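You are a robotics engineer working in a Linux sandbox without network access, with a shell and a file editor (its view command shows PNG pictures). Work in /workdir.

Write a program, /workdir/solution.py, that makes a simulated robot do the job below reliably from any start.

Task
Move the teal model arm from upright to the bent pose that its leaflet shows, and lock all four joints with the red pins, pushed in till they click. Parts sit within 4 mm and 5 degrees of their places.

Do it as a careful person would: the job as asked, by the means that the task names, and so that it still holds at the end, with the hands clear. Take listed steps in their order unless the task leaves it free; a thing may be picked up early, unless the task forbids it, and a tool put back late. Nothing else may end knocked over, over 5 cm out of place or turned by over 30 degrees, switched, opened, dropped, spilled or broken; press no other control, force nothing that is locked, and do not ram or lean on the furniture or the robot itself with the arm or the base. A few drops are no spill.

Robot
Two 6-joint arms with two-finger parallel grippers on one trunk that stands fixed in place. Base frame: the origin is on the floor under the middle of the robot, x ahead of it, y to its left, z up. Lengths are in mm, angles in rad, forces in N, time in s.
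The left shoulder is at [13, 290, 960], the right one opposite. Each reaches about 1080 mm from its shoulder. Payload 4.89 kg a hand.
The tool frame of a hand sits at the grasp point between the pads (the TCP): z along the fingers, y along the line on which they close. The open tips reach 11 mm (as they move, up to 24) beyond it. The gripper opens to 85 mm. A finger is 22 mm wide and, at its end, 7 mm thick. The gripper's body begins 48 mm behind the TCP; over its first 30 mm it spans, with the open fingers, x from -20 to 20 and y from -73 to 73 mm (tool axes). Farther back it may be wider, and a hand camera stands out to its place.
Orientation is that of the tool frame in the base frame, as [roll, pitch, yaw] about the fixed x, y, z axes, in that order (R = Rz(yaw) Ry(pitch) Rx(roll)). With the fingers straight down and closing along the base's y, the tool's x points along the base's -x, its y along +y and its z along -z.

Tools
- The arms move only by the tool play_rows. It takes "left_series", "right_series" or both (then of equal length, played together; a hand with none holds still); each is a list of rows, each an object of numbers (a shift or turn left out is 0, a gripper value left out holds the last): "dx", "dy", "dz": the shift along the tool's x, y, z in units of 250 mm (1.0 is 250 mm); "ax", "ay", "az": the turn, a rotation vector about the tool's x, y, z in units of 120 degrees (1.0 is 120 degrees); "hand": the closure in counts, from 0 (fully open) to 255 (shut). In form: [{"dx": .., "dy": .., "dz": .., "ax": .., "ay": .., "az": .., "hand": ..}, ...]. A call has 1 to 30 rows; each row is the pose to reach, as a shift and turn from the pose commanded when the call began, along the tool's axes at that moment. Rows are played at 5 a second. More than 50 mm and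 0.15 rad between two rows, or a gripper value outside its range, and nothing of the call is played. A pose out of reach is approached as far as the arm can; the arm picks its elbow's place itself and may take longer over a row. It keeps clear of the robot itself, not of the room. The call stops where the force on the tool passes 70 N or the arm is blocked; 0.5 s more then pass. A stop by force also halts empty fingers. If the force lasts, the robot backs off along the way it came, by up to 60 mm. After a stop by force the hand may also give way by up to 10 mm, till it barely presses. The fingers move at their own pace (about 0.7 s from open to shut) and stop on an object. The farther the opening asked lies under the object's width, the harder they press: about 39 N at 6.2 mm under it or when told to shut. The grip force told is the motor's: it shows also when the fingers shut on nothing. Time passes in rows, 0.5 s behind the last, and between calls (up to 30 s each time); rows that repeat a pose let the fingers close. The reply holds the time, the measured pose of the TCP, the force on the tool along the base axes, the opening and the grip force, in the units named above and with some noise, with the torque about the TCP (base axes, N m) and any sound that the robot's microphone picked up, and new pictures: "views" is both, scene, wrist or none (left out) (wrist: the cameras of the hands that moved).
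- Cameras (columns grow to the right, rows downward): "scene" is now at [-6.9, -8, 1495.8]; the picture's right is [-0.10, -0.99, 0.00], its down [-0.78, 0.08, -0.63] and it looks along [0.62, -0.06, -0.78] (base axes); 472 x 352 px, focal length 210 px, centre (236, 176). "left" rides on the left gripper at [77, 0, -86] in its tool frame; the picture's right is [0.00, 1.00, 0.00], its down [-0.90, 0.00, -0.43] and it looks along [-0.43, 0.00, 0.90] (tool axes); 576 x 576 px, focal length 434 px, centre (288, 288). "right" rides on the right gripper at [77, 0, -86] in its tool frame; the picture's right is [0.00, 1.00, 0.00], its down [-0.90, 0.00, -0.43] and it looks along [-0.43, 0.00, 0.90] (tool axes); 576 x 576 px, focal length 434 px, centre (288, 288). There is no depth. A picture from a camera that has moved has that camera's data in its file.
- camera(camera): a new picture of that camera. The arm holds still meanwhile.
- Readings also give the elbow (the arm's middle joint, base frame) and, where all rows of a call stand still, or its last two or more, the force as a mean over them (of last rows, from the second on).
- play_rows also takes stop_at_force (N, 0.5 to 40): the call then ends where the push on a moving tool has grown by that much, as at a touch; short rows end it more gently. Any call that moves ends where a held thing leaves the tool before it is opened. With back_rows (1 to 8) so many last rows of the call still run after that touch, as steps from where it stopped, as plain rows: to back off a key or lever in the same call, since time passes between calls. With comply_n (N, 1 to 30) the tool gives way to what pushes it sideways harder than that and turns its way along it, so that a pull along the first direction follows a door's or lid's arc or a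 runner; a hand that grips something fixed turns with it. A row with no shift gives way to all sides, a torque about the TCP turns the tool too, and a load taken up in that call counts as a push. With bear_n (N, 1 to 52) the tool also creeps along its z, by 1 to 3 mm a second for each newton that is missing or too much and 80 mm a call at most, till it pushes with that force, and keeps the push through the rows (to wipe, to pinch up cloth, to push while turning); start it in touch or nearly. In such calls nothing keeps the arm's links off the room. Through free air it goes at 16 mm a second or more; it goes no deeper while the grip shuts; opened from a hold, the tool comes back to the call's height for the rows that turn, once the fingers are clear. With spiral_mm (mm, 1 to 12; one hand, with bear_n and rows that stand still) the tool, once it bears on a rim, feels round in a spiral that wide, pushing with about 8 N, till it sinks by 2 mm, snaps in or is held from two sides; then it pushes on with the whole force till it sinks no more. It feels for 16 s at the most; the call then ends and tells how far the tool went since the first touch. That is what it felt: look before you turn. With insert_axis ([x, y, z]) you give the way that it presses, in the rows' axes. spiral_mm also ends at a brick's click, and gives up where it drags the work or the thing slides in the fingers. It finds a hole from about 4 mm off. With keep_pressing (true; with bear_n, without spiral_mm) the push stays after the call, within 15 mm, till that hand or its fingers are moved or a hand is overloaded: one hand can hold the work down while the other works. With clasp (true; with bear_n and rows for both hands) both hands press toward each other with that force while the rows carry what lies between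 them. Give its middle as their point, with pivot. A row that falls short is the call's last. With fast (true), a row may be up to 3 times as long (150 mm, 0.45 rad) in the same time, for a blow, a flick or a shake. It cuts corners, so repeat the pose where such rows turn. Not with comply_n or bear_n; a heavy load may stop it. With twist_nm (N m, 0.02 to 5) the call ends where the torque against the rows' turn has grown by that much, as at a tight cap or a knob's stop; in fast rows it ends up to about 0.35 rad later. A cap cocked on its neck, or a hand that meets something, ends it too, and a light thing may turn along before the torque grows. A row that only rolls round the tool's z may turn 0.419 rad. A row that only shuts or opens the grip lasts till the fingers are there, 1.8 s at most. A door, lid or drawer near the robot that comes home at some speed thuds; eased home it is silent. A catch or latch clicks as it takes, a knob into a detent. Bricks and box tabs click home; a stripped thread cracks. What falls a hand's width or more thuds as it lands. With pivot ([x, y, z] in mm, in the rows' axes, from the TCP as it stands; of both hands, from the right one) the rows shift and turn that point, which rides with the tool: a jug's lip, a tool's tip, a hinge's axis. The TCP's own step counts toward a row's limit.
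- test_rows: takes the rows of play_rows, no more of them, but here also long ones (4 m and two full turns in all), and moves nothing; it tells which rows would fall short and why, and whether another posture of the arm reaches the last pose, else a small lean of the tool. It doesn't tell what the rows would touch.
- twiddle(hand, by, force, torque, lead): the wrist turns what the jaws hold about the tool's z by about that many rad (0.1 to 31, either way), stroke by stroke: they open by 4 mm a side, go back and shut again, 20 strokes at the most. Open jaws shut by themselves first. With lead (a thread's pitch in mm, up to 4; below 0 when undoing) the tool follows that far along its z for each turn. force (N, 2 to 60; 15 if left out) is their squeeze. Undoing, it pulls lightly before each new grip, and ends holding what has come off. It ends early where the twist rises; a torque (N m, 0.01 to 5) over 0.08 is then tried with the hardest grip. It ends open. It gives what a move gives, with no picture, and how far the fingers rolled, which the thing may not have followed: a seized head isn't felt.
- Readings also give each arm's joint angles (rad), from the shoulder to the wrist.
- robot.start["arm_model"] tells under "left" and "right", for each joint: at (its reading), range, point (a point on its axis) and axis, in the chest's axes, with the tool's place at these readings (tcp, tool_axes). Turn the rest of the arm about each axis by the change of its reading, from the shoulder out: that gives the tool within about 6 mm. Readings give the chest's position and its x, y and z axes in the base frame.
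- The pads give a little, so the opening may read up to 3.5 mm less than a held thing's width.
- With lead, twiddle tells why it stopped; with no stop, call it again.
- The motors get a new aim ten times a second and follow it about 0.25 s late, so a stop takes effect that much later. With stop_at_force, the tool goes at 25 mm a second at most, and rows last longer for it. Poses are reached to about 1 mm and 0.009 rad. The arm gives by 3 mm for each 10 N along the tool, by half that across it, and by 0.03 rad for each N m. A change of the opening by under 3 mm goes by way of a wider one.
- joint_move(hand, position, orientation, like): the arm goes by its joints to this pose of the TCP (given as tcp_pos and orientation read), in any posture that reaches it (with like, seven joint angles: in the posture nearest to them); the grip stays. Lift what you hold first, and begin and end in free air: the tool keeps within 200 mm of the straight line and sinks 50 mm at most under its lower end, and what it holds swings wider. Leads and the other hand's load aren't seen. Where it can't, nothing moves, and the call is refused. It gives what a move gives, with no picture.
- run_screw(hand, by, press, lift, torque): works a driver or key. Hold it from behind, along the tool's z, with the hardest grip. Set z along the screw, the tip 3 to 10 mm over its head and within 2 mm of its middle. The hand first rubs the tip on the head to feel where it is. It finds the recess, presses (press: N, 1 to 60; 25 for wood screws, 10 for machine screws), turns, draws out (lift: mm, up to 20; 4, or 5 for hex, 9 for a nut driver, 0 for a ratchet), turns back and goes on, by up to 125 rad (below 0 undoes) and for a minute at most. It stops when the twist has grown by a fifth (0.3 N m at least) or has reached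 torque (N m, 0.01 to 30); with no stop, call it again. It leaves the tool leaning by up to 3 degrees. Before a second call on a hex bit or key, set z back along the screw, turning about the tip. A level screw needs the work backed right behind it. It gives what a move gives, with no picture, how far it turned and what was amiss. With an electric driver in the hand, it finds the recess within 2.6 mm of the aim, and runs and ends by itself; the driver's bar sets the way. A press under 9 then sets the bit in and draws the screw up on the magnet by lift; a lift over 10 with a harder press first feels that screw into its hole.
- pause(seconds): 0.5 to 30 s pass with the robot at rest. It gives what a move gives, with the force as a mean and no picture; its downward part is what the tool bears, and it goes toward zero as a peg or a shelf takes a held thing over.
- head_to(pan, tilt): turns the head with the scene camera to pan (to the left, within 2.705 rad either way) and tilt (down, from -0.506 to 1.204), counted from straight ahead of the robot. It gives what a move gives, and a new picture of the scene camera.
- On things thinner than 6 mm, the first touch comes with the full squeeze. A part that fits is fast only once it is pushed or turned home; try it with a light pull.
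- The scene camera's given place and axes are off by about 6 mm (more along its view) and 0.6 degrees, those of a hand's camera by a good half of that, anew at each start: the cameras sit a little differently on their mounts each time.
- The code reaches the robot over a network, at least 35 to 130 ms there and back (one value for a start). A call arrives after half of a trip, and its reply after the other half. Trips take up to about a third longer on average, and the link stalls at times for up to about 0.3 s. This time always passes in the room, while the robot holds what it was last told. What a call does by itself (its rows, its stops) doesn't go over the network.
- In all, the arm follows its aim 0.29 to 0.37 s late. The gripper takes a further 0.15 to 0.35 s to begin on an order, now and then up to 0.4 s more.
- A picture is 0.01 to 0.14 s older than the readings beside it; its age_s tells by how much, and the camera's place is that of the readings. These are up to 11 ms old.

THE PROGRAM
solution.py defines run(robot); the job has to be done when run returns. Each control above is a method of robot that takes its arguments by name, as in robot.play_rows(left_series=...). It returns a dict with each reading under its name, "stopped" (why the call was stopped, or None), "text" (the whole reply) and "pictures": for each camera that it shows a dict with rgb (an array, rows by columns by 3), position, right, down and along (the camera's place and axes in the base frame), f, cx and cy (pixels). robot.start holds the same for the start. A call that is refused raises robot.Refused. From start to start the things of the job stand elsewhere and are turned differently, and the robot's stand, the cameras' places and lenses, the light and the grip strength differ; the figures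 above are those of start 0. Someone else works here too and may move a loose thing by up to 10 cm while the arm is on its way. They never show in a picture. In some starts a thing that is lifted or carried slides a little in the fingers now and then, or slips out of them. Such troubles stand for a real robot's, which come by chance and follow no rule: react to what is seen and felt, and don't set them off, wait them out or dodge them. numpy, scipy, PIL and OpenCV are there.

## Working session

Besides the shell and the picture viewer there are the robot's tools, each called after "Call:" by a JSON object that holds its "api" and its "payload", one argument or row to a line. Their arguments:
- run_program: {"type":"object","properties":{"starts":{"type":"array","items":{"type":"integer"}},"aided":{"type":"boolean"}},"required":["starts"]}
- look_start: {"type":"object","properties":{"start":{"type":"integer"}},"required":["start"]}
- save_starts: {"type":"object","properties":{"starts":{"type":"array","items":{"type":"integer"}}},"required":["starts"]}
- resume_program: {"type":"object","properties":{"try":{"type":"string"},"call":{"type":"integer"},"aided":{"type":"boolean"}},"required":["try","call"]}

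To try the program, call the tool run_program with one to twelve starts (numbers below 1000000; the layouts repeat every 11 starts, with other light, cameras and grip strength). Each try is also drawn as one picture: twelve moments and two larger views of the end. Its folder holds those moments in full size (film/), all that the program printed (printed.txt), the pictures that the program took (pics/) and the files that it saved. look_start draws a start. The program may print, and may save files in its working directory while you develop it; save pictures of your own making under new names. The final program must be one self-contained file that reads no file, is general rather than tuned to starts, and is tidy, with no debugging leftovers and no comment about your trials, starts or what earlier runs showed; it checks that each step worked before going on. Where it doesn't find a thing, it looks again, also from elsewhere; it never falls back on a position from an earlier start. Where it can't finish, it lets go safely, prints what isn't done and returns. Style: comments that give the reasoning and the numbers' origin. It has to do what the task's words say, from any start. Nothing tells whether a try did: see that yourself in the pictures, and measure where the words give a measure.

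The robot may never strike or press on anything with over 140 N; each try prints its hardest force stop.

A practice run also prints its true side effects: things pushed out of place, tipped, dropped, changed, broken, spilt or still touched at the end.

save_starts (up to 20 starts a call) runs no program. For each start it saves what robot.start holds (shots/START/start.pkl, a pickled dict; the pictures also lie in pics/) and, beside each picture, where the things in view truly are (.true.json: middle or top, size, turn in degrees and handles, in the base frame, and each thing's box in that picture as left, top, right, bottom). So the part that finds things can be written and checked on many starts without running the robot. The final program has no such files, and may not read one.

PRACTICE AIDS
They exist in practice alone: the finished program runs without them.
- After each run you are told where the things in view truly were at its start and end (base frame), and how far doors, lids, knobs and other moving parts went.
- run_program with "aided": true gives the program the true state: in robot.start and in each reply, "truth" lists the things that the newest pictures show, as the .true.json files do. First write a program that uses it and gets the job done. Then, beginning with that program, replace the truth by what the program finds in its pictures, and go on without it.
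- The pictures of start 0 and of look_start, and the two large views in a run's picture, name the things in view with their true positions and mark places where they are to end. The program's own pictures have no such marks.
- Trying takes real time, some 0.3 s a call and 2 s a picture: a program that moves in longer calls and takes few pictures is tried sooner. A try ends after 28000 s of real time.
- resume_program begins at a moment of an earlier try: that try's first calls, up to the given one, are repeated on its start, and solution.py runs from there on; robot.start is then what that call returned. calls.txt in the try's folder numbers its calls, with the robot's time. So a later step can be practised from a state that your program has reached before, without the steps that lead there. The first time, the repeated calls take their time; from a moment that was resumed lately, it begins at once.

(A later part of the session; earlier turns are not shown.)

```bash
cd /workdir/dev; cat src/20_picture.py src/30_model.py
```

```text
# ---------------------------------------------------------------- pictures

# Hue is ((G + B) / 2 - R) over brightness: near +1 on teal, below -1 on red, and
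# within 0.3 of zero on table, paper and steel whatever the light's colour.
TEAL, RED = 0.35, -0.55


class Picture:
    """A picture with its camera. `mount` is the camera's error on its mount (three shifts
    and three turns in its own axes), shared by its pictures and refined as the job goes on."""

    def __init__(self, data, mount, hand=None, fingers=()):
        self.rgb = data["rgb"].astype(np.float32)
        self.position = np.array(data["position"], float)
        self.axes = np.column_stack([data["right"], data["down"], data["along"]])
        self.focal, self.centre = data["f"], np.array([data["cx"], data["cy"]])
        self.size = np.array(self.rgb.shape[1::-1])
        self.mount, self.hand, self.fingers = mount, hand, fingers
        self.tint = self.rgb @ np.float32([-1, 0.5, 0.5])
        self.hue = self.tint / (self.rgb.mean(2) + 12)  # 12 keeps noise in the dark from counting

    def view(self, mount=None):
        mount = self.mount if mount is None else mount
        return self.position + self.axes @ mount[:3], self.axes @ turn(mount[3:])

    def project(self, points, mount=None):
        eye, axes = self.view(mount)
        local = (points - eye) @ axes
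        return self.centre + self.focal * local[..., :2] / np.maximum(local[..., 2:], 1)

    def rays(self, pixels):
        flat = (np.asarray(pixels, float) - self.centre) / self.focal
        return unit(np.concatenate([flat, np.ones_like(flat[..., :1])], -1) @ self.view()[1].T)

    def at_height(self, pixel, z):
        eye, ray = self.view()[0], self.rays(pixel)
        return eye + ray * (z - eye[2]) / min(ray[2], -1e-3)

    def inside(self, pixels, border=0):
        return ((pixels > border) & (pixels < self.size - border)).all(-1)

    @staticmethod
    def sample(image, pixels):
        """Interpolated values; a pixel's middle lies at +0.5."""
        if image.ndim == 3:
            return np.stack([Picture.sample(image[..., k], pixels) for k in range(3)], -1)
        return ndimage.map_coordinates(image, [pixels[..., 1] - 0.5, pixels[..., 0] - 0.5], order=1)

    @cached_property
    def red(self):
        return ndimage.binary_fill_holes(ndimage.binary_opening(self.hue < RED, iterations=2))

    @cached_property
    def red_outline(self):
        """Points on the rims of the red patches, each where the colour is halfway from the
        patch's to that beside it."""
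        rows, cols = np.nonzero(self.red & ~ndimage.binary_erosion(self.red))
        slope = [ndimage.gaussian_filter(self.red.astype(np.float32), 2, order=o)[rows, cols] for o in ((0, 1), (1, 0))]
        outward = -unit(np.stack(slope, -1))
        pixels = np.c_[cols, rows] + 0.5 + outward / 2
        colours = self.sample(self.rgb, pixels[:, None] + outward[:, None] * np.linspace(-2.5, 2.5, 11)[:, None])
        change = colours[:, -1] - colours[:, 0]
        share = np.einsum("nsc,nc->ns", colours - colours[:, :1], change) / (norm(change)[:, None] ** 2 + 1)
        shift = 3.2 - np.clip(share, 0, 1).sum(1) * 0.5  # 2.75 px, and 0.45 for the rim's shade
        return (pixels + outward * shift[:, None])[(norm(change) > 12) & self.inside(pixels, 4)]

    @cached_property
    def table_colour(self):
        """The mask of the bare table. Its beige is the picture's commonest warm colour, and
        about 0.05 warmer than paper, steel or grey in the same light."""
        smooth = cv2.GaussianBlur(self.rgb, (0, 0), 1.2)
        warmth = (smooth[..., 0] - smooth[..., 2]) / (smooth.sum(2) + 6)
        plain = (abs(self.hue) < 0.4) & (smooth.mean(2) > 18)
        lit = warmth[plain & (smooth.mean(2) > 55)]
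        return plain & (warmth > (np.percentile(lit, 70) if len(lit) else 1) - 0.027)

    def cover(self, solids, grow):
        """The mask of pixels that these solids, grown by some mm, may hide."""
        mask = np.zeros(self.hue.shape, np.uint8)
        for solid in solids:
            outline = np.clip(self.project(solid.corners(grow)), -5000, 5000).astype(np.int32)
            cv2.fillConvexPoly(mask, cv2.convexHull(outline), 1)
        return mask > 0


class Solid:
    """A box, or a cylinder about its own z, given by its middle, axes and half sizes."""

    def __init__(self, middle, half, axes=np.eye(3), cylinder=False):
        self.middle, self.half = np.array(middle, float), np.array(half, float)
        self.axes, self.cylinder = axes, cylinder

    @classmethod
    def between(cls, low, high):
        return cls(np.add(low, high) / 2, abs(np.subtract(high, low)) / 2)

    @classmethod
    def rod(cls, start, end, radius):
        along = np.subtract(end, start, dtype=float)
        axes = frame(along, np.eye(3)[abs(along).argmin()])
        return cls(np.add(start, end) / 2, (radius, radius, norm(along) / 2), axes, True)

    def placed(self, origin, axes):
        return Solid(origin + axes @ self.middle, self.half, axes @ self.axes, self.cylinder)

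    def corners(self, grow=0):
        if self.cylinder:
            ring = np.arange(16) * np.pi / 8
            signs = np.array([(np.cos(a), np.sin(a), z) for a in ring for z in (-1, 1)])
        else:
            signs = np.array(list(itertools.product((-1, 1), repeat=3)))
        return self.middle + (signs * (self.half + grow)) @ self.axes.T

    def skin(self, spacing):
        """Points on the surface, corners included."""
        ticks = [np.linspace(-1, 1, int(2 * h / spacing) + 2) for h in self.half]
        grid = np.array(list(itertools.product(*ticks)))
        grid = grid[abs(grid).max(1) > 0.999]
        if self.cylinder:
            grid[:, :2] /= np.maximum(norm(grid[:, :2]), 1)[:, None]
        return self.middle + (grid * self.half) @ self.axes.T

    def distance(self, points):
        local = abs((points - self.middle) @ self.axes)
        if self.cylinder:
            over = np.stack([norm(local[..., :2]), local[..., 2]], -1) - self.half[1:]
        else:
            over = local - self.half
        return norm(np.maximum(over, 0)) + np.minimum(over.max(-1), 0)


# ---------------------------------------------------------------- the model arm

# Its frame stands on the table under the turntable's axis, x to its back, y to its left.
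# Parts: 0 base, 1 turntable, 2 upper link, 3 forearm, 4 hand. A link's frame lies on its
# pivot and mid-plane, z along it. All sizes were measured in the hand cameras' pictures.
JOINTS = ("turntable", "shoulder", "elbow", "wrist")
BENT = np.array([0, 35, 75, 70]) * DEG  # where the leaflet's red marks are
RANGES = np.array([(-20, 65), (-15, 55), (-15, 95), (-15, 90)]) * DEG
PIVOTS = np.array([(12, 0, 88), (-10, 0, 86), (-10, 0, 82)], float)  # each in the part before
PLATE_HALF, PLATE_TOP = 70, 8
DRUM_RADIUS, DISC_BOTTOM, DISC_TOP = 54.7, 38.6, 47
DISC_BUSH = np.array([-33.5, -31.4, 50])  # the middle of each bush's mouth
LINK_BUSH = np.array([-7.2, 0, 24])
BUSH_RADIUS, HUB_RADIUS, HUB_FACE = 7.45, 10.45, -6.2
LINK_HALF, LINK_FACE = 15.8, -4
DIAL_RADIUS, DIAL_FACE = 36, 6
MARK_HALF, MARK_FROM, MARK_TO = 1.9, 27, 35.4


def model_edges():
    """Points on the model's coloured edges. Each row: part; kind (0 teal inside, 1 teal
    outside, 2 red inside); the point on the near and on the far rim; the outward normal;
    the tangent."""
    rows = []

    def add(part, kind, axes, near, far, points, normals):
        axes = np.array(axes)
        for point, normal in zip(points @ axes[:2], normals @ axes[:2]):
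            rows.append((part, kind, *(point + near * axes[2]), *(point + far * axes[2]),
                         *normal, *np.cross(axes[2], normal)))

    def arc(middle, radius, count, first=0, last=360):
        angles = (first + (last - first) * (np.arange(count) + 0.5) / count) * DEG
        normals = np.c_[np.cos(angles), np.sin(angles)]
        return middle + radius * normals, normals

    def sides(start, end, half, count):
        along = unit(np.subtract(end, start))
        normals = np.repeat([(along[1], -along[0]), (-along[1], along[0])], count, 0)
        return np.tile(np.linspace(start, end, count), (2, 1)) + half * normals, normals

    front, top = (Y, Z, X), (X, Y, Z)
    for k, pivot in enumerate(PIVOTS):
        add(2 + k, 0, front, LINK_FACE, -LINK_FACE, *sides((0, 2), (0, 28), LINK_HALF, 10))
        for first in (180, 305):
            add(2 + k, 0, front, LINK_FACE, -LINK_FACE, *arc(0, LINK_HALF, 4, first, first + 55))
        add(2 + k, 1, front, LINK_FACE, LINK_BUSH[0], *arc(LINK_BUSH[1:], BUSH_RADIUS, 20))
        add(2 + k, 1, front, LINK_FACE, HUB_FACE, *arc(0, HUB_RADIUS, 20))
        out = -np.array([np.sin(BENT[k + 1]), np.cos(BENT[k + 1])])
        face = pivot[0] + DIAL_FACE
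        add(1 + k, 2, front, face, face,
            *sides(pivot[1:] + out * (MARK_FROM + 2), pivot[1:] + out * (MARK_TO - 2), MARK_HALF, 3))
    add(1, 0, top, DISC_TOP, DISC_BOTTOM, *arc(0, DRUM_RADIUS, 60))
    add(1, 1, top, DISC_TOP, DISC_BUSH[2], *arc(DISC_BUSH[:2], BUSH_RADIUS, 20))
    add(1, 2, top, DISC_TOP, DISC_TOP, *sides((-44, 0), (-53, 0), MARK_HALF, 5))
    add(0, 2, front, -DRUM_RADIUS - 1, -DRUM_RADIUS - 1, *sides((0, 30), (0, 36), MARK_HALF, 5))
    return np.array(rows)


def model_solids():
    """The model's bulk, part by part, for keeping clear of it."""
    def dial(pivot):
        return Solid.rod(pivot + X * DIAL_FACE, pivot + X * (DIAL_FACE + 8), DIAL_RADIUS)

    def link(length):
        return [Solid.between((LINK_FACE, -LINK_HALF, -20), (-LINK_FACE, LINK_HALF, length)),
                Solid.between((-9, -7, -30), (4, 7, 31))]  # pointer, hub bolt and bush

    bolts = [Solid.rod((x, y, 0), (x, y, 14), 6) for x in (-58, 58) for y in (-58, 58)]
    return [[Solid.between((-PLATE_HALF, -PLATE_HALF, 0), (PLATE_HALF, PLATE_HALF, PLATE_TOP)), *bolts],
            [Solid.rod((0, 0, 0), Z * DISC_TOP, DRUM_RADIUS + 1),
             Solid.between((15, -33, DISC_TOP), (33, 33, 88)), dial(PIVOTS[0])],
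            [*link(55), dial(PIVOTS[1])],
            [*link(55), dial(PIVOTS[2])],
            [*link(43), Solid.between((-7, -27, 43), (7, 27, 58)), Solid.between((-5, -22, 58), (5, 22, 90))]]


class Model:
    """Where the model stands and how it is bent, estimated together with the hand cameras'
    mounts. The state: x, y, z, yaw; four joint angles; the right mount; the left mount."""

    MOUNTS = {"right": slice(8, 14), "left": slice(14, 20)}

    def __init__(self):
        self.state = np.zeros(20)
        mount = [3, 3, 3, 0.007, 0.007, 0.007]  # as the robot's description gives them
        self.covariance = np.diag(np.square([20, 20, 20, 0.3, 0.3, 0.03, 0.03, 0.03] + mount + mount))
        self.edges, self.parts = model_edges(), model_solids()
        self.pinned = []

    @property
    def angles(self):
        return self.state[4:8]

    @property
    def table(self):
        return self.state[2]

    def frames(self, state=None):
        state = self.state if state is None else state
        turns = turn(np.array([Z * state[3], Z * state[4], -X * state[5], -X * state[6], -X * state[7]]))
        origins, axes = [state[:3].copy()] * 2, [turns[0], turns[0] @ turns[1]]
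        for pivot, bend in zip(PIVOTS, turns[2:]):
            origins.append(origins[-1] + axes[-1] @ pivot)
            axes.append(axes[-1] @ bend)
        return np.array(origins), np.array(axes)

    def point(self, local, part=0):
        origins, axes = self.frames()
        return origins[part] + axes[part] @ local

    def direction(self, local, part=0):
        return self.frames()[1][part] @ local

    def seat(self, joint):
        """The pose of a pin that is home in this joint's bush, its collar on the mouth."""
        mouth, inward = (LINK_BUSH, X) if joint else (DISC_BUSH, -Z)
        return Pin(self.point(mouth - inward * COLLAR_END, joint + 1), self.direction(inward, joint + 1))

    def solids(self):
        placed = [s.placed(o, r) for part, o, r in zip(self.parts, *self.frames()) for s in part]
        return placed + [s for joint in self.pinned for s in self.seat(joint).solids()[:2]]

    def placed_edges(self, state):
        """Near points, far points, normals and tangents of the edges in the base frame."""
        origins, axes = (v[self.edges[:, 0].astype(int)] for v in self.frames(state))
        near, far, normal, tangent = np.einsum("nij,nkj->kni", axes, self.edges[:, 2:].reshape(-1, 4, 3))
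        return origins + near, origins + far, normal, tangent

    def agreement(self, state, pictures, parts):
        """A coarse score: the edges of these parts have their colours 1.5 mm to either side."""
        near, _, normal, _ = self.placed_edges(state)
        use = np.isin(self.edges[:, 0], parts)
        kind, score = self.edges[use, 1], 0
        for picture in pictures:
            inner, outer = (picture.sample(picture.hue, picture.project((near + normal * s)[use])) for s in (-1.5, 1.5))
            score += np.select([kind == 0, kind == 1], [(inner > TEAL) & (outer < TEAL), (outer > TEAL) & (inner < TEAL)],
                               (inner < RED) & (outer > RED)).sum()
        return score

    def scan(self, pictures, step, values, parts):
        """Move the state along `step` by the value that agrees best with the pictures."""
        scores = [self.agreement(self.state + step * v, pictures, parts) for v in values]
        scores = ndimage.gaussian_filter1d(np.array(scores, float), 1) - 1e-3 * abs(values)
        self.state += step * values[scores.argmax()]

    def rough_fit(self, pictures):
        """Place the upright model, from any heading, so that points just inside its teal
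        faces fall on teal and points just outside them do not."""
        ring = np.array([(np.cos(a), np.sin(a), 0) for a in np.arange(85, 276, 8) * DEG])  # the links hide the rest
        pivots = np.cumsum(PIVOTS, 0)
        inner, outer = (np.r_[ring * radius + Z * height,
                              [p + (LINK_FACE, y, z) for p in pivots for y in (-half, half) for z in range(-5, 30, 8)]]
                        for radius, height, half in ((51, DISC_TOP, 13), (60, DISC_BOTTOM, 22)))
        # How far each pixel is from teal and from not teal; a finger may hide either.
        depths = [[ndimage.distance_transform_edt(mask & ~p.cover(p.fingers, 3)) for mask in (p.hue < TEAL, p.hue > TEAL)]
                  for p in pictures]
        start = self.state[:3].copy()

        def misplaced(x):
            rot = turn(Z * x[3])
            return np.concatenate([picture.sample(depth, picture.project(start + x[:3] + points @ rot.T))
                                   for picture, pair in zip(pictures, depths)
                                   for depth, points in zip(pair, (inner, outer))] + [x[:3] / 5])

        limits = np.array([35, 35, 35, 4])  # the first sighting is good to about 15 mm
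        fits = [least_squares(misplaced, (0, 0, 0, heading), bounds=(-limits, limits), loss="cauchy", f_scale=6,
                              x_scale=(1, 1, 1, 0.02), max_nfev=40)
                for heading in np.arange(-60, 101, 20) * DEG]
        best = min(fits, key=lambda fit: fit.cost).x
        self.state[:5] = *(start + best[:3]), 0, best[3]

    def match(self, picture, state, reach):
        """Find each edge point's edge within `reach` px along its normal in the picture."""
        near, far, normal, tangent = self.placed_edges(state)
        mount = state[self.MOUNTS[picture.hand]]
        eye, axes = picture.view(mount)
        use_far = (np.einsum("ni,ni->n", normal, eye - near) > 0) == (self.edges[:, 1] != 1)
        points = np.where(use_far[:, None], far, near)
        pixels = picture.project(points, mount)
        across = unit(picture.project(points + tangent * 0.1, mount) - pixels)[:, ::-1] * (1, -1)
        across *= np.sign(np.einsum("ni,ni->n", across, picture.project(points + normal * 0.1, mount) - pixels))[:, None]
        steps = np.arange(-reach - 4, reach + 4.1, 0.5)
        line = pixels[:, None] + across[:, None] * steps[:, None]
        kind = self.edges[:, 1:2]
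        slope = np.gradient(picture.sample(picture.tint, line), axis=1) * np.where(kind == 0, -1, 1)
        hue = picture.sample(picture.hue, line)
        inner, outer = np.roll(hue, 5, 1), np.roll(hue, -5, 1)
        fitting = np.select([kind == 0, kind == 1], [(inner > TEAL) & (abs(outer) < TEAL), (outer > TEAL) & (abs(inner) < TEAL)],
                            (inner < RED) & (outer > -TEAL))
        strength = np.where(fitting & (abs(steps) <= reach), slope, 0)
        # The edge lies at the centroid of the slope's peak.
        window = np.clip(strength.argmax(1)[:, None] + np.arange(-5, 6), 0, len(steps) - 1)
        peak = np.maximum(np.take_along_axis(slope, window, 1) - 0.2 * strength.max(1)[:, None], 0)
        shift = (peak * steps[window]).sum(1) / (peak.sum(1) + 1e-9)
        found = (strength.max(1) > 1.5) & picture.inside(pixels, 8) & ((points - eye) @ axes[:, 2] > 30)
        return found, use_far, pixels + across * shift[:, None], across

    def update(self, pictures, reaches=(6, 3, 2)):
        """Refine the state by the pictures' edges, as a Kalman filter would. Returns for each
        part how many edge points agree to within a pixel."""
        # Each picture's own pose may be off too: 0.2 mm and 0.7 mrad.
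        jitter = np.tile([0.2] * 3 + [0.0007] * 3, len(pictures))
        prior = np.r_[self.state, 0 * jitter]
        known = np.diag(np.r_[np.zeros(20), jitter ** -2])
        known[:20, :20] = np.linalg.inv(self.covariance)

        def residuals(x):
            near, far = self.placed_edges(x)[:2]
            values = []
            for picture, own, (found, use_far, seen, across) in zip(pictures, x[20:].reshape(-1, 6), matches):
                pixels = picture.project(np.where(use_far[:, None], far, near), x[self.MOUNTS[picture.hand]] + own)
                values.append(np.einsum("ni,ni->n", pixels - seen, across)[found])
            return np.concatenate(values)

        x = prior.copy()
        for reach in reaches:
            matches = [self.match(picture, x, reach) for picture in pictures]
            for _ in range(4):
                off = residuals(x)
                jac = np.stack([residuals(x + d) - off for d in np.eye(len(x)) * 1e-5], 1) / 1e-5
                # An edge is good to 0.8 px, counting its neighbours' shared error.
                weight = 1 / 0.8 ** 2 / (1 + (off / (0.3 * reach)) ** 2)
                information = jac.T @ (jac * weight[:, None]) + known
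                x -= np.linalg.solve(information, jac.T @ (weight * off) + known @ (x - prior))
        self.state[:] = x[:20]
        self.covariance = np.linalg.inv(information)[:20, :20]
        parts = np.concatenate([self.edges[m[0], 0] for m in matches]).astype(int)
        return np.bincount(parts[abs(residuals(x)) < 1], minlength=5)

    def loosen(self, spreads):
        """The joints may have moved by about this much since the last picture."""
        self.covariance[4:8, 4:8] += np.diag(np.square(spreads) * np.ones(4))


def teal_spot(picture):
    """The pixel in the middle of the widest teal patch, which is the turntable, or None.
    Teal has little red and as much blue as green, unlike the robot's caps or a green label."""
    red, green, blue = np.moveaxis(picture.rgb, 2, 0)
    mask = (picture.hue > TEAL) & (red < 0.58 * green) & (abs(blue - green) < 0.085 * (blue + green) + 1)
    depth = ndimage.distance_transform_edt(ndimage.binary_closing(mask))
    row, col = np.unravel_index(depth.argmax(), depth.shape)
    # A disc of 55 mm, half hidden and a metre away, still is 15 mrad deep.
    return np.array([col, row]) + 0.5 if depth.max() > 0.015 * picture.focal else None
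```

```bash
cd /workdir/dev; cat src/40_pin.py src/50_room.py
```

```text
# ---------------------------------------------------------------- the pins

# A pin, along its axis from the middle of its head: a red head and collar, then steel.
HEAD_RADIUS, HEAD_HALF, BEVEL = 9.0, 12.0, 2.0
COLLAR_RADIUS, COLLAR_END = 6.5, 16.0
SHAFT_RADIUS, TIP = 3.0, 36.0


class Pin:
    """A pin's pose: the middle of its head, and its axis towards the tip."""

    def __init__(self, head, axis, match=0.0):
        self.head, self.axis, self.match = head, unit(axis), match

    def at(self, along):
        return self.head + self.axis * along

    def placed(self, origin, axes):
        return Pin(origin + axes @ self.head, axes @ self.axis)

    def seen_from(self, origin, axes):
        return Pin((self.head - origin) @ axes, self.axis @ axes)

    def solids(self):
        return [Solid.rod(self.at(-HEAD_HALF), self.at(HEAD_HALF), HEAD_RADIUS),
                Solid.rod(self.at(HEAD_HALF), self.at(COLLAR_END), COLLAR_RADIUS),
                Solid.rod(self.at(COLLAR_END), self.at(TIP), SHAFT_RADIUS)]

    def miss(self, eye, rays):
        """By how many mm each ray passes the red part (negative: through it). Seen along a
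        ray, a convex part's distance is the most by which the ray lies beyond one of its
        tangents; the tangents are tried every 7.5 degrees."""
        offset = eye - self.head
        side = np.cross(rays, self.axis)
        sine = norm(side)[:, None]
        side = unit(side)
        across, along = abs(side @ offset)[:, None], (np.cross(side, rays) @ offset)[:, None]
        angle = np.linspace(0, np.pi, 25)
        beyond = along * np.cos(angle) + across * np.sin(angle)
        axial = sine * np.cos(angle)
        radial = np.sqrt(1 - np.minimum(axial ** 2, 1))
        head = ((-HEAD_HALF, HEAD_RADIUS - 1), (1 - HEAD_HALF, HEAD_RADIUS),
                (HEAD_HALF - BEVEL, HEAD_RADIUS), (HEAD_HALF, COLLAR_RADIUS))
        collar = ((0, COLLAR_RADIUS), (COLLAR_END, COLLAR_RADIUS))
        return np.min([(beyond - np.max([s * axial + r * radial for s, r in rims], 0)).max(1)
                       for rims in (head, collar)], 0)


def fit_pin(pictures, guess, loose, swing, axes=np.eye(3)):
    """Fit a pin to the red outlines. The head may leave the guess by about `loose` mm, and
    the axis by about `swing` rad, along each of the given axes. The result's `match` is the
    share of its rim that was found, in the picture with the least."""
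    views = []
    for picture in pictures:
        eye, rays = picture.view()[0], picture.rays(picture.red_outline)
        rays = rays[norm(np.cross(rays, guess.at(2) - eye)) < 27]
        if len(rays) < 20:
            return Pin(guess.head, guess.axis)
        views.append((eye, rays, norm(guess.head - eye) / picture.focal))

    def pose(x):
        return Pin(guess.head + axes @ (x[:3] * loose), guess.axis + axes @ (x[3:] * swing))

    def misses(x):
        return np.concatenate([pose(x).miss(eye, rays[::len(rays) // 100 + 1]) for eye, rays, _ in views])

    x = np.zeros(6)
    for scale in (3, 2, 2, 1.2, 1.2, 0.7, 0.7, 0.4, 0.4, 0.25, 0.25, 0.25):
        scale = max(scale, 0.6 * max(pixel for _, _, pixel in views))
        miss = misses(x)
        jac = np.stack([misses(x + d) - miss for d in np.eye(6) * 1e-3], 1) / 1e-3
        # Rims made by a finger or a neighbour lose their weight; errors of neighbouring
        # points go together, so four count as one.
        weight = 0.25 / scale ** 2 / (1 + (miss / scale / 1.5) ** 2) ** 2
        x -= np.linalg.solve(jac.T @ (jac * weight[:, None]) + np.eye(6), jac.T @ (weight * miss) + x)
    pin, shares = pose(x), []
    for eye, rays, pixel in views:
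        rim = 57 + 29 * norm(np.cross(pin.axis, unit(pin.head - eye)))  # its length, end on to side on
        near = np.exp(-(pin.miss(eye, rays) / max(0.45, pixel)) ** 2).sum()
        shares.append(near * pixel * 1.1 / rim)  # rim points lie 1.1 px apart on average
    pin.match = min(shares)
    return pin


def fit_resting(pictures, guess, model):
    """Fit a pin that rests somewhere. Nearly flat on the table or the plate, it is flat on it."""
    pin = fit_pin(pictures, guess, (4, 4, 5), (0.3, 0.3, 0.15))
    height = support(model, pin.head) + HEAD_RADIUS
    # One picture tells the distance only by the pin's size, to about 3 per cent.
    if abs(pin.axis[2]) > 0.25 or abs(pin.head[2] - height) > 0.03 * norm(pin.head - pictures[-1].position):
        return pin
    head = pictures[-1].at_height(pictures[-1].project(pin.head), height)
    flat = fit_pin(pictures, Pin(head, pin.axis * (1, 1, 0)), (3, 3, 0.3), (0.2, 0.2, 0.01))
    return flat if flat.match > 0.8 * pin.match else pin


def support(model, point):
    """The height of what lies under this point: the model's base plate, or the table."""
    local = (point - model.point(0 * Z)) @ model.frames()[1][0]
    return model.table + PLATE_TOP * (abs(local[:2]).max() < PLATE_HALF)


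def find_pins(picture, model):
    """The loose pins in a picture from above."""
    depth = ndimage.distance_transform_edt(picture.red)
    depth[picture.cover([s for joint in model.pinned for s in model.seat(joint).solids()], 3)] = 0
    # Paper prints pins too, but has neither table nor plate around them.
    ground = picture.table_colour | picture.cover(model.solids()[:1], 0)
    ring = np.array([(np.cos(a), np.sin(a), 0) for a in np.arange(24) * np.pi / 12]) * 30
    pins = []
    while depth.max() > 4:
        row, col = np.unravel_index(depth.argmax(), depth.shape)
        pixel = np.array([col, row]) + 0.5
        place = picture.at_height(pixel, model.table + HEAD_RADIUS)
        radius = picture.focal * HEAD_RADIUS / norm(place - picture.view()[0])
        around = picture.sample(ground.astype(np.float32), picture.project(place + ring)).mean()
        if 0.6 < depth.max() / radius < 1.7 and around > 0.15 and picture.inside(pixel, 2 * radius):
            # It lies, pointing any way; or it stands on its head, or on its tip against something.
            guesses = [Pin(place, axis) for axis in ring[::3]]
            guesses += [Pin(picture.at_height(pixel, model.table + z), axis) for z, axis in ((HEAD_HALF, Z), (40, -Z))]
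            fits = [fit_pin([picture], guess, (6, 6, 5), (0.4, 0.4, 0.1)) for guess in guesses]
            best = max(fits, key=lambda fit: fit.match - 0.05 * abs(fit.axis[2]))
            pin = fit_resting([picture], best, model)
            if pin.match > 0.45 and all(norm(pin.head - other.head) > 14 for other in pins):
                pins.append(pin)
                depth[picture.cover(pin.solids(), 1)] = 0
        cv2.circle(depth, (int(col), int(row)), int(depth[row, col] + 4), 0, -1)
    return pins


# ---------------------------------------------------------------- keeping clear

CAMERA_PLACE = np.array([77.0, 0, -86])  # in the tool's frame
CAMERA_AXES = frame((-0.43, 0, 0.9), X)
LINK_RADIUS = 65  # of the wrist's and the forearm's joints


def camera_pose(eye, aim, side):
    """The tool's pose with its camera at `eye`, looking at `aim`, on that side of the hand."""
    rot = frame(aim - eye, side) @ CAMERA_AXES.T
    return eye - rot @ CAMERA_PLACE, rot


def finger_solids(opening):
    """Each finger's thin end, its shank and its knuckle, in the tool's frame."""
    pad, tip = opening / 2, tip_reach(opening)
    return [Solid.between((-wide, side * pad, tip - back), (wide, side * (pad + thick), tip - front))
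            for side in (-1, 1) for wide, thick, front, back in ((11, 7, 0, 7), (11, 13.5, 7, 38), (18, 33, 38, 62))]


# The rest of the hand: linkage, motor, camera and cable box.
HAND_BODY = [Solid.between((-20, -45, -48), (20, 45, -38)), Solid.between((-20, -72, -95), (20, 72, -48)),
             Solid.rod((0, 0, -200), (0, 0, -95), 40), Solid.between((20, -16, -120), (95, 16, -84)),
             Solid.between((-56, -20, -125), (-20, 20, -80))]


@lru_cache(None)
def finger_points(opening):
    return np.concatenate([solid.skin(8) for solid in finger_solids(opening)])


@lru_cache(None)
def hand_points(opening):
    return np.concatenate([finger_points(opening)] + [solid.skin(16) for solid in HAND_BODY])


def arm_solids(arm):
    """A hand with its wrist and forearm, for the other arm to keep clear of."""
    pose = arm.pose
    joints = [*arm.forward(arm.read("joint angles")[arm.MOVING])[2][2:], pose[0] - pose[1][:, 2] * 180]
    return ([solid.placed(*pose) for solid in finger_solids(arm.opening) + HAND_BODY]
            + [Solid.rod(a, b, LINK_RADIUS - 10) for a, b in zip(joints, joints[1:])])


class Clutter:
    """What else stands on the table, as heights on a grid around the model: every place
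    that a picture shows as something else than table, and none shows as table."""

    CELL = 2

    def __init__(self, model, pictures, pins):
        self.corner = model.state[:2] - (280, 540)
        cells = np.stack(np.mgrid[:600:self.CELL, :860:self.CELL], -1) + self.corner
        cells = np.dstack([cells, np.full(cells.shape[:2], model.table)])
        bare, other = np.zeros((2, *cells.shape[:2]), bool)
        for picture in pictures:
            known = picture.cover([*model.solids(), *picture.fingers], 3)
            known |= picture.cover([s for pin in pins for s in pin.solids()], 2.5)
            pixels = picture.project(cells)
            table = picture.sample(picture.table_colour.astype(np.float32), pixels) > 0.5
            seen = picture.inside(pixels, 2) & (picture.sample(known.astype(np.float32), pixels) < 0.5)
            bare |= seen & table
            other |= seen & ~table
        taken = ndimage.binary_opening(other & ~bare, iterations=2)
        taken[0, 0] = True  # a distance needs something to measure to
        self.gap = ndimage.distance_transform_edt(~taken) * self.CELL - self.CELL / 2
        # Loose things are as high as the pin holder, 30 mm. Anything over 90 mm wide behind
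        # the model is a leaflet or a wall, and is taken to rise at 63 degrees.
        wide = ndimage.distance_transform_edt(taken) * self.CELL > 45
        wide[0, 0] = True
        tall = (ndimage.distance_transform_edt(~wide) * self.CELL < 47) & (cells[..., 0] > model.state[0] + 60)
        self.top = model.table + np.maximum(30, 2 * ndimage.distance_transform_edt(tall) * self.CELL)

    def distance(self, points):
        index = ((points[..., :2] - self.corner) / self.CELL).T
        gap, top = (ndimage.map_coordinates(grid, index, order=1, mode="nearest") for grid in (self.gap, self.top))
        above = points[..., 2] - top
        return np.where((gap < 0) & (above < 0), -1, np.hypot(np.maximum(gap, 0), np.maximum(above, 0)))


def clearance(points, obstacles):
    """The least distance from points to obstacles; beyond 40 mm only a lower bound."""
    middle = points.mean(0)
    extent = norm(points - middle).max()
    least = np.inf
    for obstacle in obstacles:
        bound = obstacle.distance(middle) - extent if isinstance(obstacle, Solid) else 0
        least = min(least, bound if bound > 40 + LINK_RADIUS else obstacle.distance(points).min())
    return least


def grasp_pose(pin, outward, slant, camera, shift, depth):
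    """The tool's pose for gripping a pin's head from the side `outward`. The fingers lean by
    `slant` so that they point towards the tip; the camera is on the tip's side (1) or the
    other (-1). The pads' lowest corner passes the axis by `depth`, and the stretch of the
    axis that they cover has its middle `shift` from the head's."""
    outward = frame(pin.axis, outward)[:, 0]
    z = np.sin(slant) * pin.axis - np.cos(slant) * outward
    x = np.cos(slant) * pin.axis + np.sin(slant) * outward
    slope, way = np.tan(max(abs(slant), 1e-6)), np.copysign(1, slant)
    covered = (-depth * slope, min(depth / slope, 22 / np.cos(slant) - depth * slope))  # pads are 22 wide
    corner = pin.at(shift - way * np.mean(covered)) - outward * depth
    return corner + way * 11 * x - tip_reach(18) * z, frame(z, x * camera)


def holding(load, pin, outward):
    """The tool's pose that puts its load where `pin` is, with the hand on the side `outward`."""
    rot = frame(pin.axis, -outward) @ frame(load.axis, Z).T
    return pin.head - rot @ load.head, rot


def backed(pose, distance):
    return pose[0] - pose[1][:, 2] * distance, pose[1]
```

```bash
cd /workdir/dev; cat src/60_job.py src/62_bend.py
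```

```text
# ---------------------------------------------------------------- the job

class Job:
    def __init__(self, robot):
        self.robot = robot
        readings = dict(robot.start)
        self.left, self.right = Arm(robot, "left", readings), Arm(robot, "right", readings)
        self.model = Model()
        self.located = False
        self.clutter = []  # obstacles other than the model and the table
        self.views, self.loose = [], []  # the latest pictures of the table, and the pins in them
        self.misses = []  # where picking a pin has failed

    # ------------------------------------------------------------ moving and looking

    def table(self):
        return Solid(self.model.point(-Z * 50), (2000, 2000, 50))

    def obstacles(self, arm):
        other = arm_solids(self.left if arm is self.right else self.right)
        return other + ([self.table(), *self.model.solids(), *self.clutter] if self.located else [])

    def room(self, arm, pose, obstacles, opening=None):
        """How far hand, wrist and forearm are from the obstacles; -1 if out of reach."""
        joints = arm.inverse(*pose)
        if joints is None:
            return -1
        points = hand_points(round(arm.opening if opening is None else opening))
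        if arm.load:
            points = np.r_[points, arm.load.solids()[2].corners()]
        elbow, forearm, *wrist = arm.forward(joints)[2][2:]
        links = np.r_[np.linspace(elbow, forearm, 8), wrist]
        return min(clearance(pose[0] + points @ pose[1].T, obstacles), clearance(links, obstacles) - LINK_RADIUS)

    def route(self, arm, goal, step):
        """Rows to a pose that keep 15 mm from everything, or as much as the ends do. It
        tries the straight line, then detours upward and towards the robot."""
        start, obstacles = arm.pose, self.obstacles(arm)
        margin = min(15, *(self.room(arm, pose, obstacles) - 1 for pose in (start, goal)))
        for up, back in ((0, 0), (50, 0), (50, 70), (120, 0), (120, 70), (50, 140), (120, 140), (220, 70), (350, 0)):
            stops = [start, goal]
            if up:
                height = max(min(start[0][2], goal[0][2]) + up, start[0][2], goal[0][2])
                stops[1:1] = [(np.array([p[0] - back, p[1], height]), rot) for p, rot in (start, goal)]
            legs = [arm.line(a, b, step) for a, b in zip(stops, stops[1:])]
            if all(legs):
                rows = [row for leg in legs for row in leg]
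                if all(self.room(arm, row, obstacles) >= margin for row in rows):
                    return rows
        return None

    def travel(self, arm, p, rot, opening=None):
        rows = self.route(arm, (p, rot), 30 if arm.load else 45)
        if rows is None:
            raise Failed(f"no clear way for the {arm.side} hand")
        return arm.play(rows + rows[-1:] * 2, opening)

    def picture(self, arm):
        data = self.robot.camera(camera=arm.side)["pictures"][arm.side]
        fingers = [s.placed(*arm.pose) for s in finger_solids(arm.opening)]
        return Picture(data, self.model.state[Model.MOUNTS[arm.side]], arm.side, fingers)

    def look(self, arm, poses, margin=20, opening=None):
        """A picture from the first of these poses that is in reach and clear, or None."""
        obstacles = self.obstacles(arm)
        for pose in poses:
            if self.room(arm, pose, obstacles, opening) > margin and self.route(arm, pose, 45):
                self.travel(arm, *pose, opening)
                return self.picture(arm)
        return None

    def look_at_model(self, eye, aim, side, part=0):
        """Eye, aim and camera's side in a part's frame; from farther off if it is too tight."""
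        eye, aim, side = self.model.point(eye, part), self.model.point(aim, part), self.model.direction(side, part)
        poses = (camera_pose(aim + (eye - aim) * far, aim, turn(Z * roll) @ side)
                 for far in (1, 1.15, 1.3) for roll in (0, -0.5, 0.5))
        picture = self.look(self.right, poses, 35, 85)
        if picture is None:
            raise Failed("no place from which to see the model")
        return picture

    def park_left(self):
        """High up and to the left of its own shoulder, where the right hand never comes."""
        self.travel(self.left, np.array([470.0, 350, 1080]), frame(-Z, -X))

    # ------------------------------------------------------------ finding the model

    def sight_turntable(self):
        """The turntable's place, from where the head's and the right hand's sights cross."""
        pan, tilt = self.robot.start["head pan, tilt"]
        for aside, down in ((0, 0), (0.5, 0), (-0.5, 0), (0, -0.35), (0, 0.25)):
            reply = self.robot.head_to(pan=pan + aside, tilt=min(tilt + down, 1.2))
            scene = Picture(reply["pictures"]["scene"], np.zeros(6))
            first = teal_spot(scene)
            if first is None:
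                continue
            # A bench lies some 200 mm under the shoulders; the hand stays above them.
            aim = scene.at_height(first, self.robot.start["chest position"][2] - 200)
            near = self.look(self.right, [camera_pose(aim + (-190, -190, 290), aim, -Z)])
            second = teal_spot(near) if near else None
            if second is None:
                continue
            eyes, rays = (scene.view()[0], near.view()[0]), (scene.rays(first), near.rays(second))
            reach = np.linalg.lstsq(np.c_[rays[0], -rays[1]], eyes[1] - eyes[0], rcond=None)[0]
            ends = [eye + ray * t for eye, ray, t in zip(eyes, rays, reach)]
            if norm(ends[0] - ends[1]) < 50:
                # The links hide the disc's back, so the patch lies 20 mm short of its axis.
                return ends[1] + unit(rays[1] * (1, 1, 0)) * 20, near
        raise Failed("the model arm was not found")

    def locate_model(self):
        """Views with the camera rolled different ways tell its mount's error from the model's place."""
        model = self.model
        place, picture = self.sight_turntable()
        model.state[:3] = place - Z * DISC_TOP
        self.located = True
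        log('sighted', model.state[:3])
        pictures = [picture, self.look_at_model((-230, 0, 290), (0, 0, 110), -Z)]
        model.rough_fit(pictures)
        log('rough', model.state[:5])
        pictures.append(self.look_at_model((-170, -70, 250), (0, 0, 90), -Y))
        pictures.append(self.look_at_model((-150, 0, 260), (0, 0, 70), Z))
        model.rough_fit(pictures)
        model.update(pictures, (14, 9, 5, 3))
        # The base's own red mark gives its heading; turning it leaves the turntable as it is.
        model.scan(pictures, np.eye(20)[3] - np.eye(20)[4], np.arange(-60, 60, 0.5) * DEG, [0])
        model.covariance = Model().covariance
        found = model.update(pictures, (4, 3, 2, 2))
        log("located", model.state[:3], model.state[3:8] / DEG, model.state[8:11], model.state[11:14] / DEG, found, np.sqrt(np.diag(model.covariance))[[0, 1, 2, 8, 9, 10]])
        if (found < (8, 60, 40, 20, 0)).any():
            raise Failed("the model arm's pose could not be measured")

    # ------------------------------------------------------------ bending a joint

    def watch(self, joint, aside=0):
        """Bring the right camera in front of a joint, clear of the left hand's work."""
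        model = self.model
        aim = (model.frames()[0][joint + 1] - model.state[:3]) @ model.frames()[1][0]
        aim += [(0, 0, 85), (0, 15, 30), (0, 30, 10), (0, 10, -10)][joint]
        return self.look_at_model(aim + (-240, -60 + aside, 130 if joint == 0 else 80), aim, -Z)

    def measure(self, joint, picture):
        """Update the model from a picture; True if it shows this joint's link well."""
        model = self.model
        span = np.arange(*RANGES[joint], 0.75 * DEG) - model.angles[joint]
        model.scan([picture], np.eye(20)[4 + joint], span, range(joint + 1, 5))
        model.loosen(1.5 * DEG)
        found = model.update([picture], (9, 5, 3, 2))
        log("measure", joint, model.angles / DEG, found, model.state[:3])
        return found[joint + 1] >= 20

    def joint_error(self, joint):
        for aside in (0, 60, -70):
            if self.measure(joint, self.watch(joint, aside)):
                return BENT[joint] - self.model.angles[joint]
        raise Failed(f"the {JOINTS[joint]}'s angle could not be seen")

    def take_hold(self, joint):
        """Pinch the model across its thickness, on a part that this joint moves and the next
        does not: a dial beside its link, or the palm. The hand leans so that it stays above
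        and clear of the model all through the swing."""
        part, tips, lean, camera, thickness = ((2, (0, 30, 86), 35, Y, 8), (2, (0, -30, 86), -35, -Y, 8),
                                               (3, (0, -24, 88), -75, Y, 8), (4, (0, -16, 57), -118, Y, 14))[joint]
        arm, opening = self.left, thickness + 18
        out, side = (self.model.direction(turn(-X * lean * DEG) @ v, part) for v in (Z, camera))
        pose = backed((self.model.point(tips, part), frame(-out, side)), tip_reach(thickness))
        self.travel(arm, *backed(pose, 70), opening)
        arm.move(*backed(pose, 25))
        arm.settle(*backed(pose, 25), within=1.5)
        if arm.move(*pose, stop_at_force=8) and arm.settle(*pose, within=1, stop_at_force=8):
            arm.grip(0)
        return thickness - 4 < arm.opening < thickness + 3

    def swing(self, joint, angle):
        """Carry the gripped part round its joint. Friction takes under 20 N at these levers."""
        pivot = self.model.point(0 * Z, joint + 1)
        axis = self.model.direction(-X if joint else Z, joint + 1)
        p, rot = self.left.pose
        turns = [turn(axis * a) for a in np.linspace(0, angle, int(abs(angle) / 0.06) + 2)[1:]]
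        rows = [(pivot + t @ (p - pivot), t @ rot) for t in turns]
        return self.left.play(rows + rows[-1:], stop_at_force=35)

    def let_go(self):
        arm = self.left
        arm.grip(min(arm.opening + 18, 32))
        arm.move(*backed(arm.pose, 70), stop_at_force=15)

    def bend(self, joint):
        """Bring a joint to its red mark. A pin finds the hole behind its bush if the joint is
        within 1.2 degrees: that is 1 mm at the turntable's bush, and half of it at the others."""
        for attempt in range(5):
            if abs(self.joint_error(joint)) < (0.8 if attempt < 2 else 1.2) * DEG:
                return self.park_left()
            if self.take_hold(joint):
                for _ in range(6):
                    error = BENT[joint] - self.model.angles[joint]
                    if abs(error) < 0.35 * DEG:
                        break
                    # Stop short of the mark at first, to come up to it from one side.
                    step = error - np.copysign(3 * DEG, error) if abs(error) > 8 * DEG else error
                    free = self.swing(joint, step)
                    self.model.state[4 + joint] += step * free
                    if not self.measure(joint, self.picture(self.right)) or not free:
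                        break
            self.let_go()
        raise Failed(f"the {JOINTS[joint]} did not come to its mark")
```

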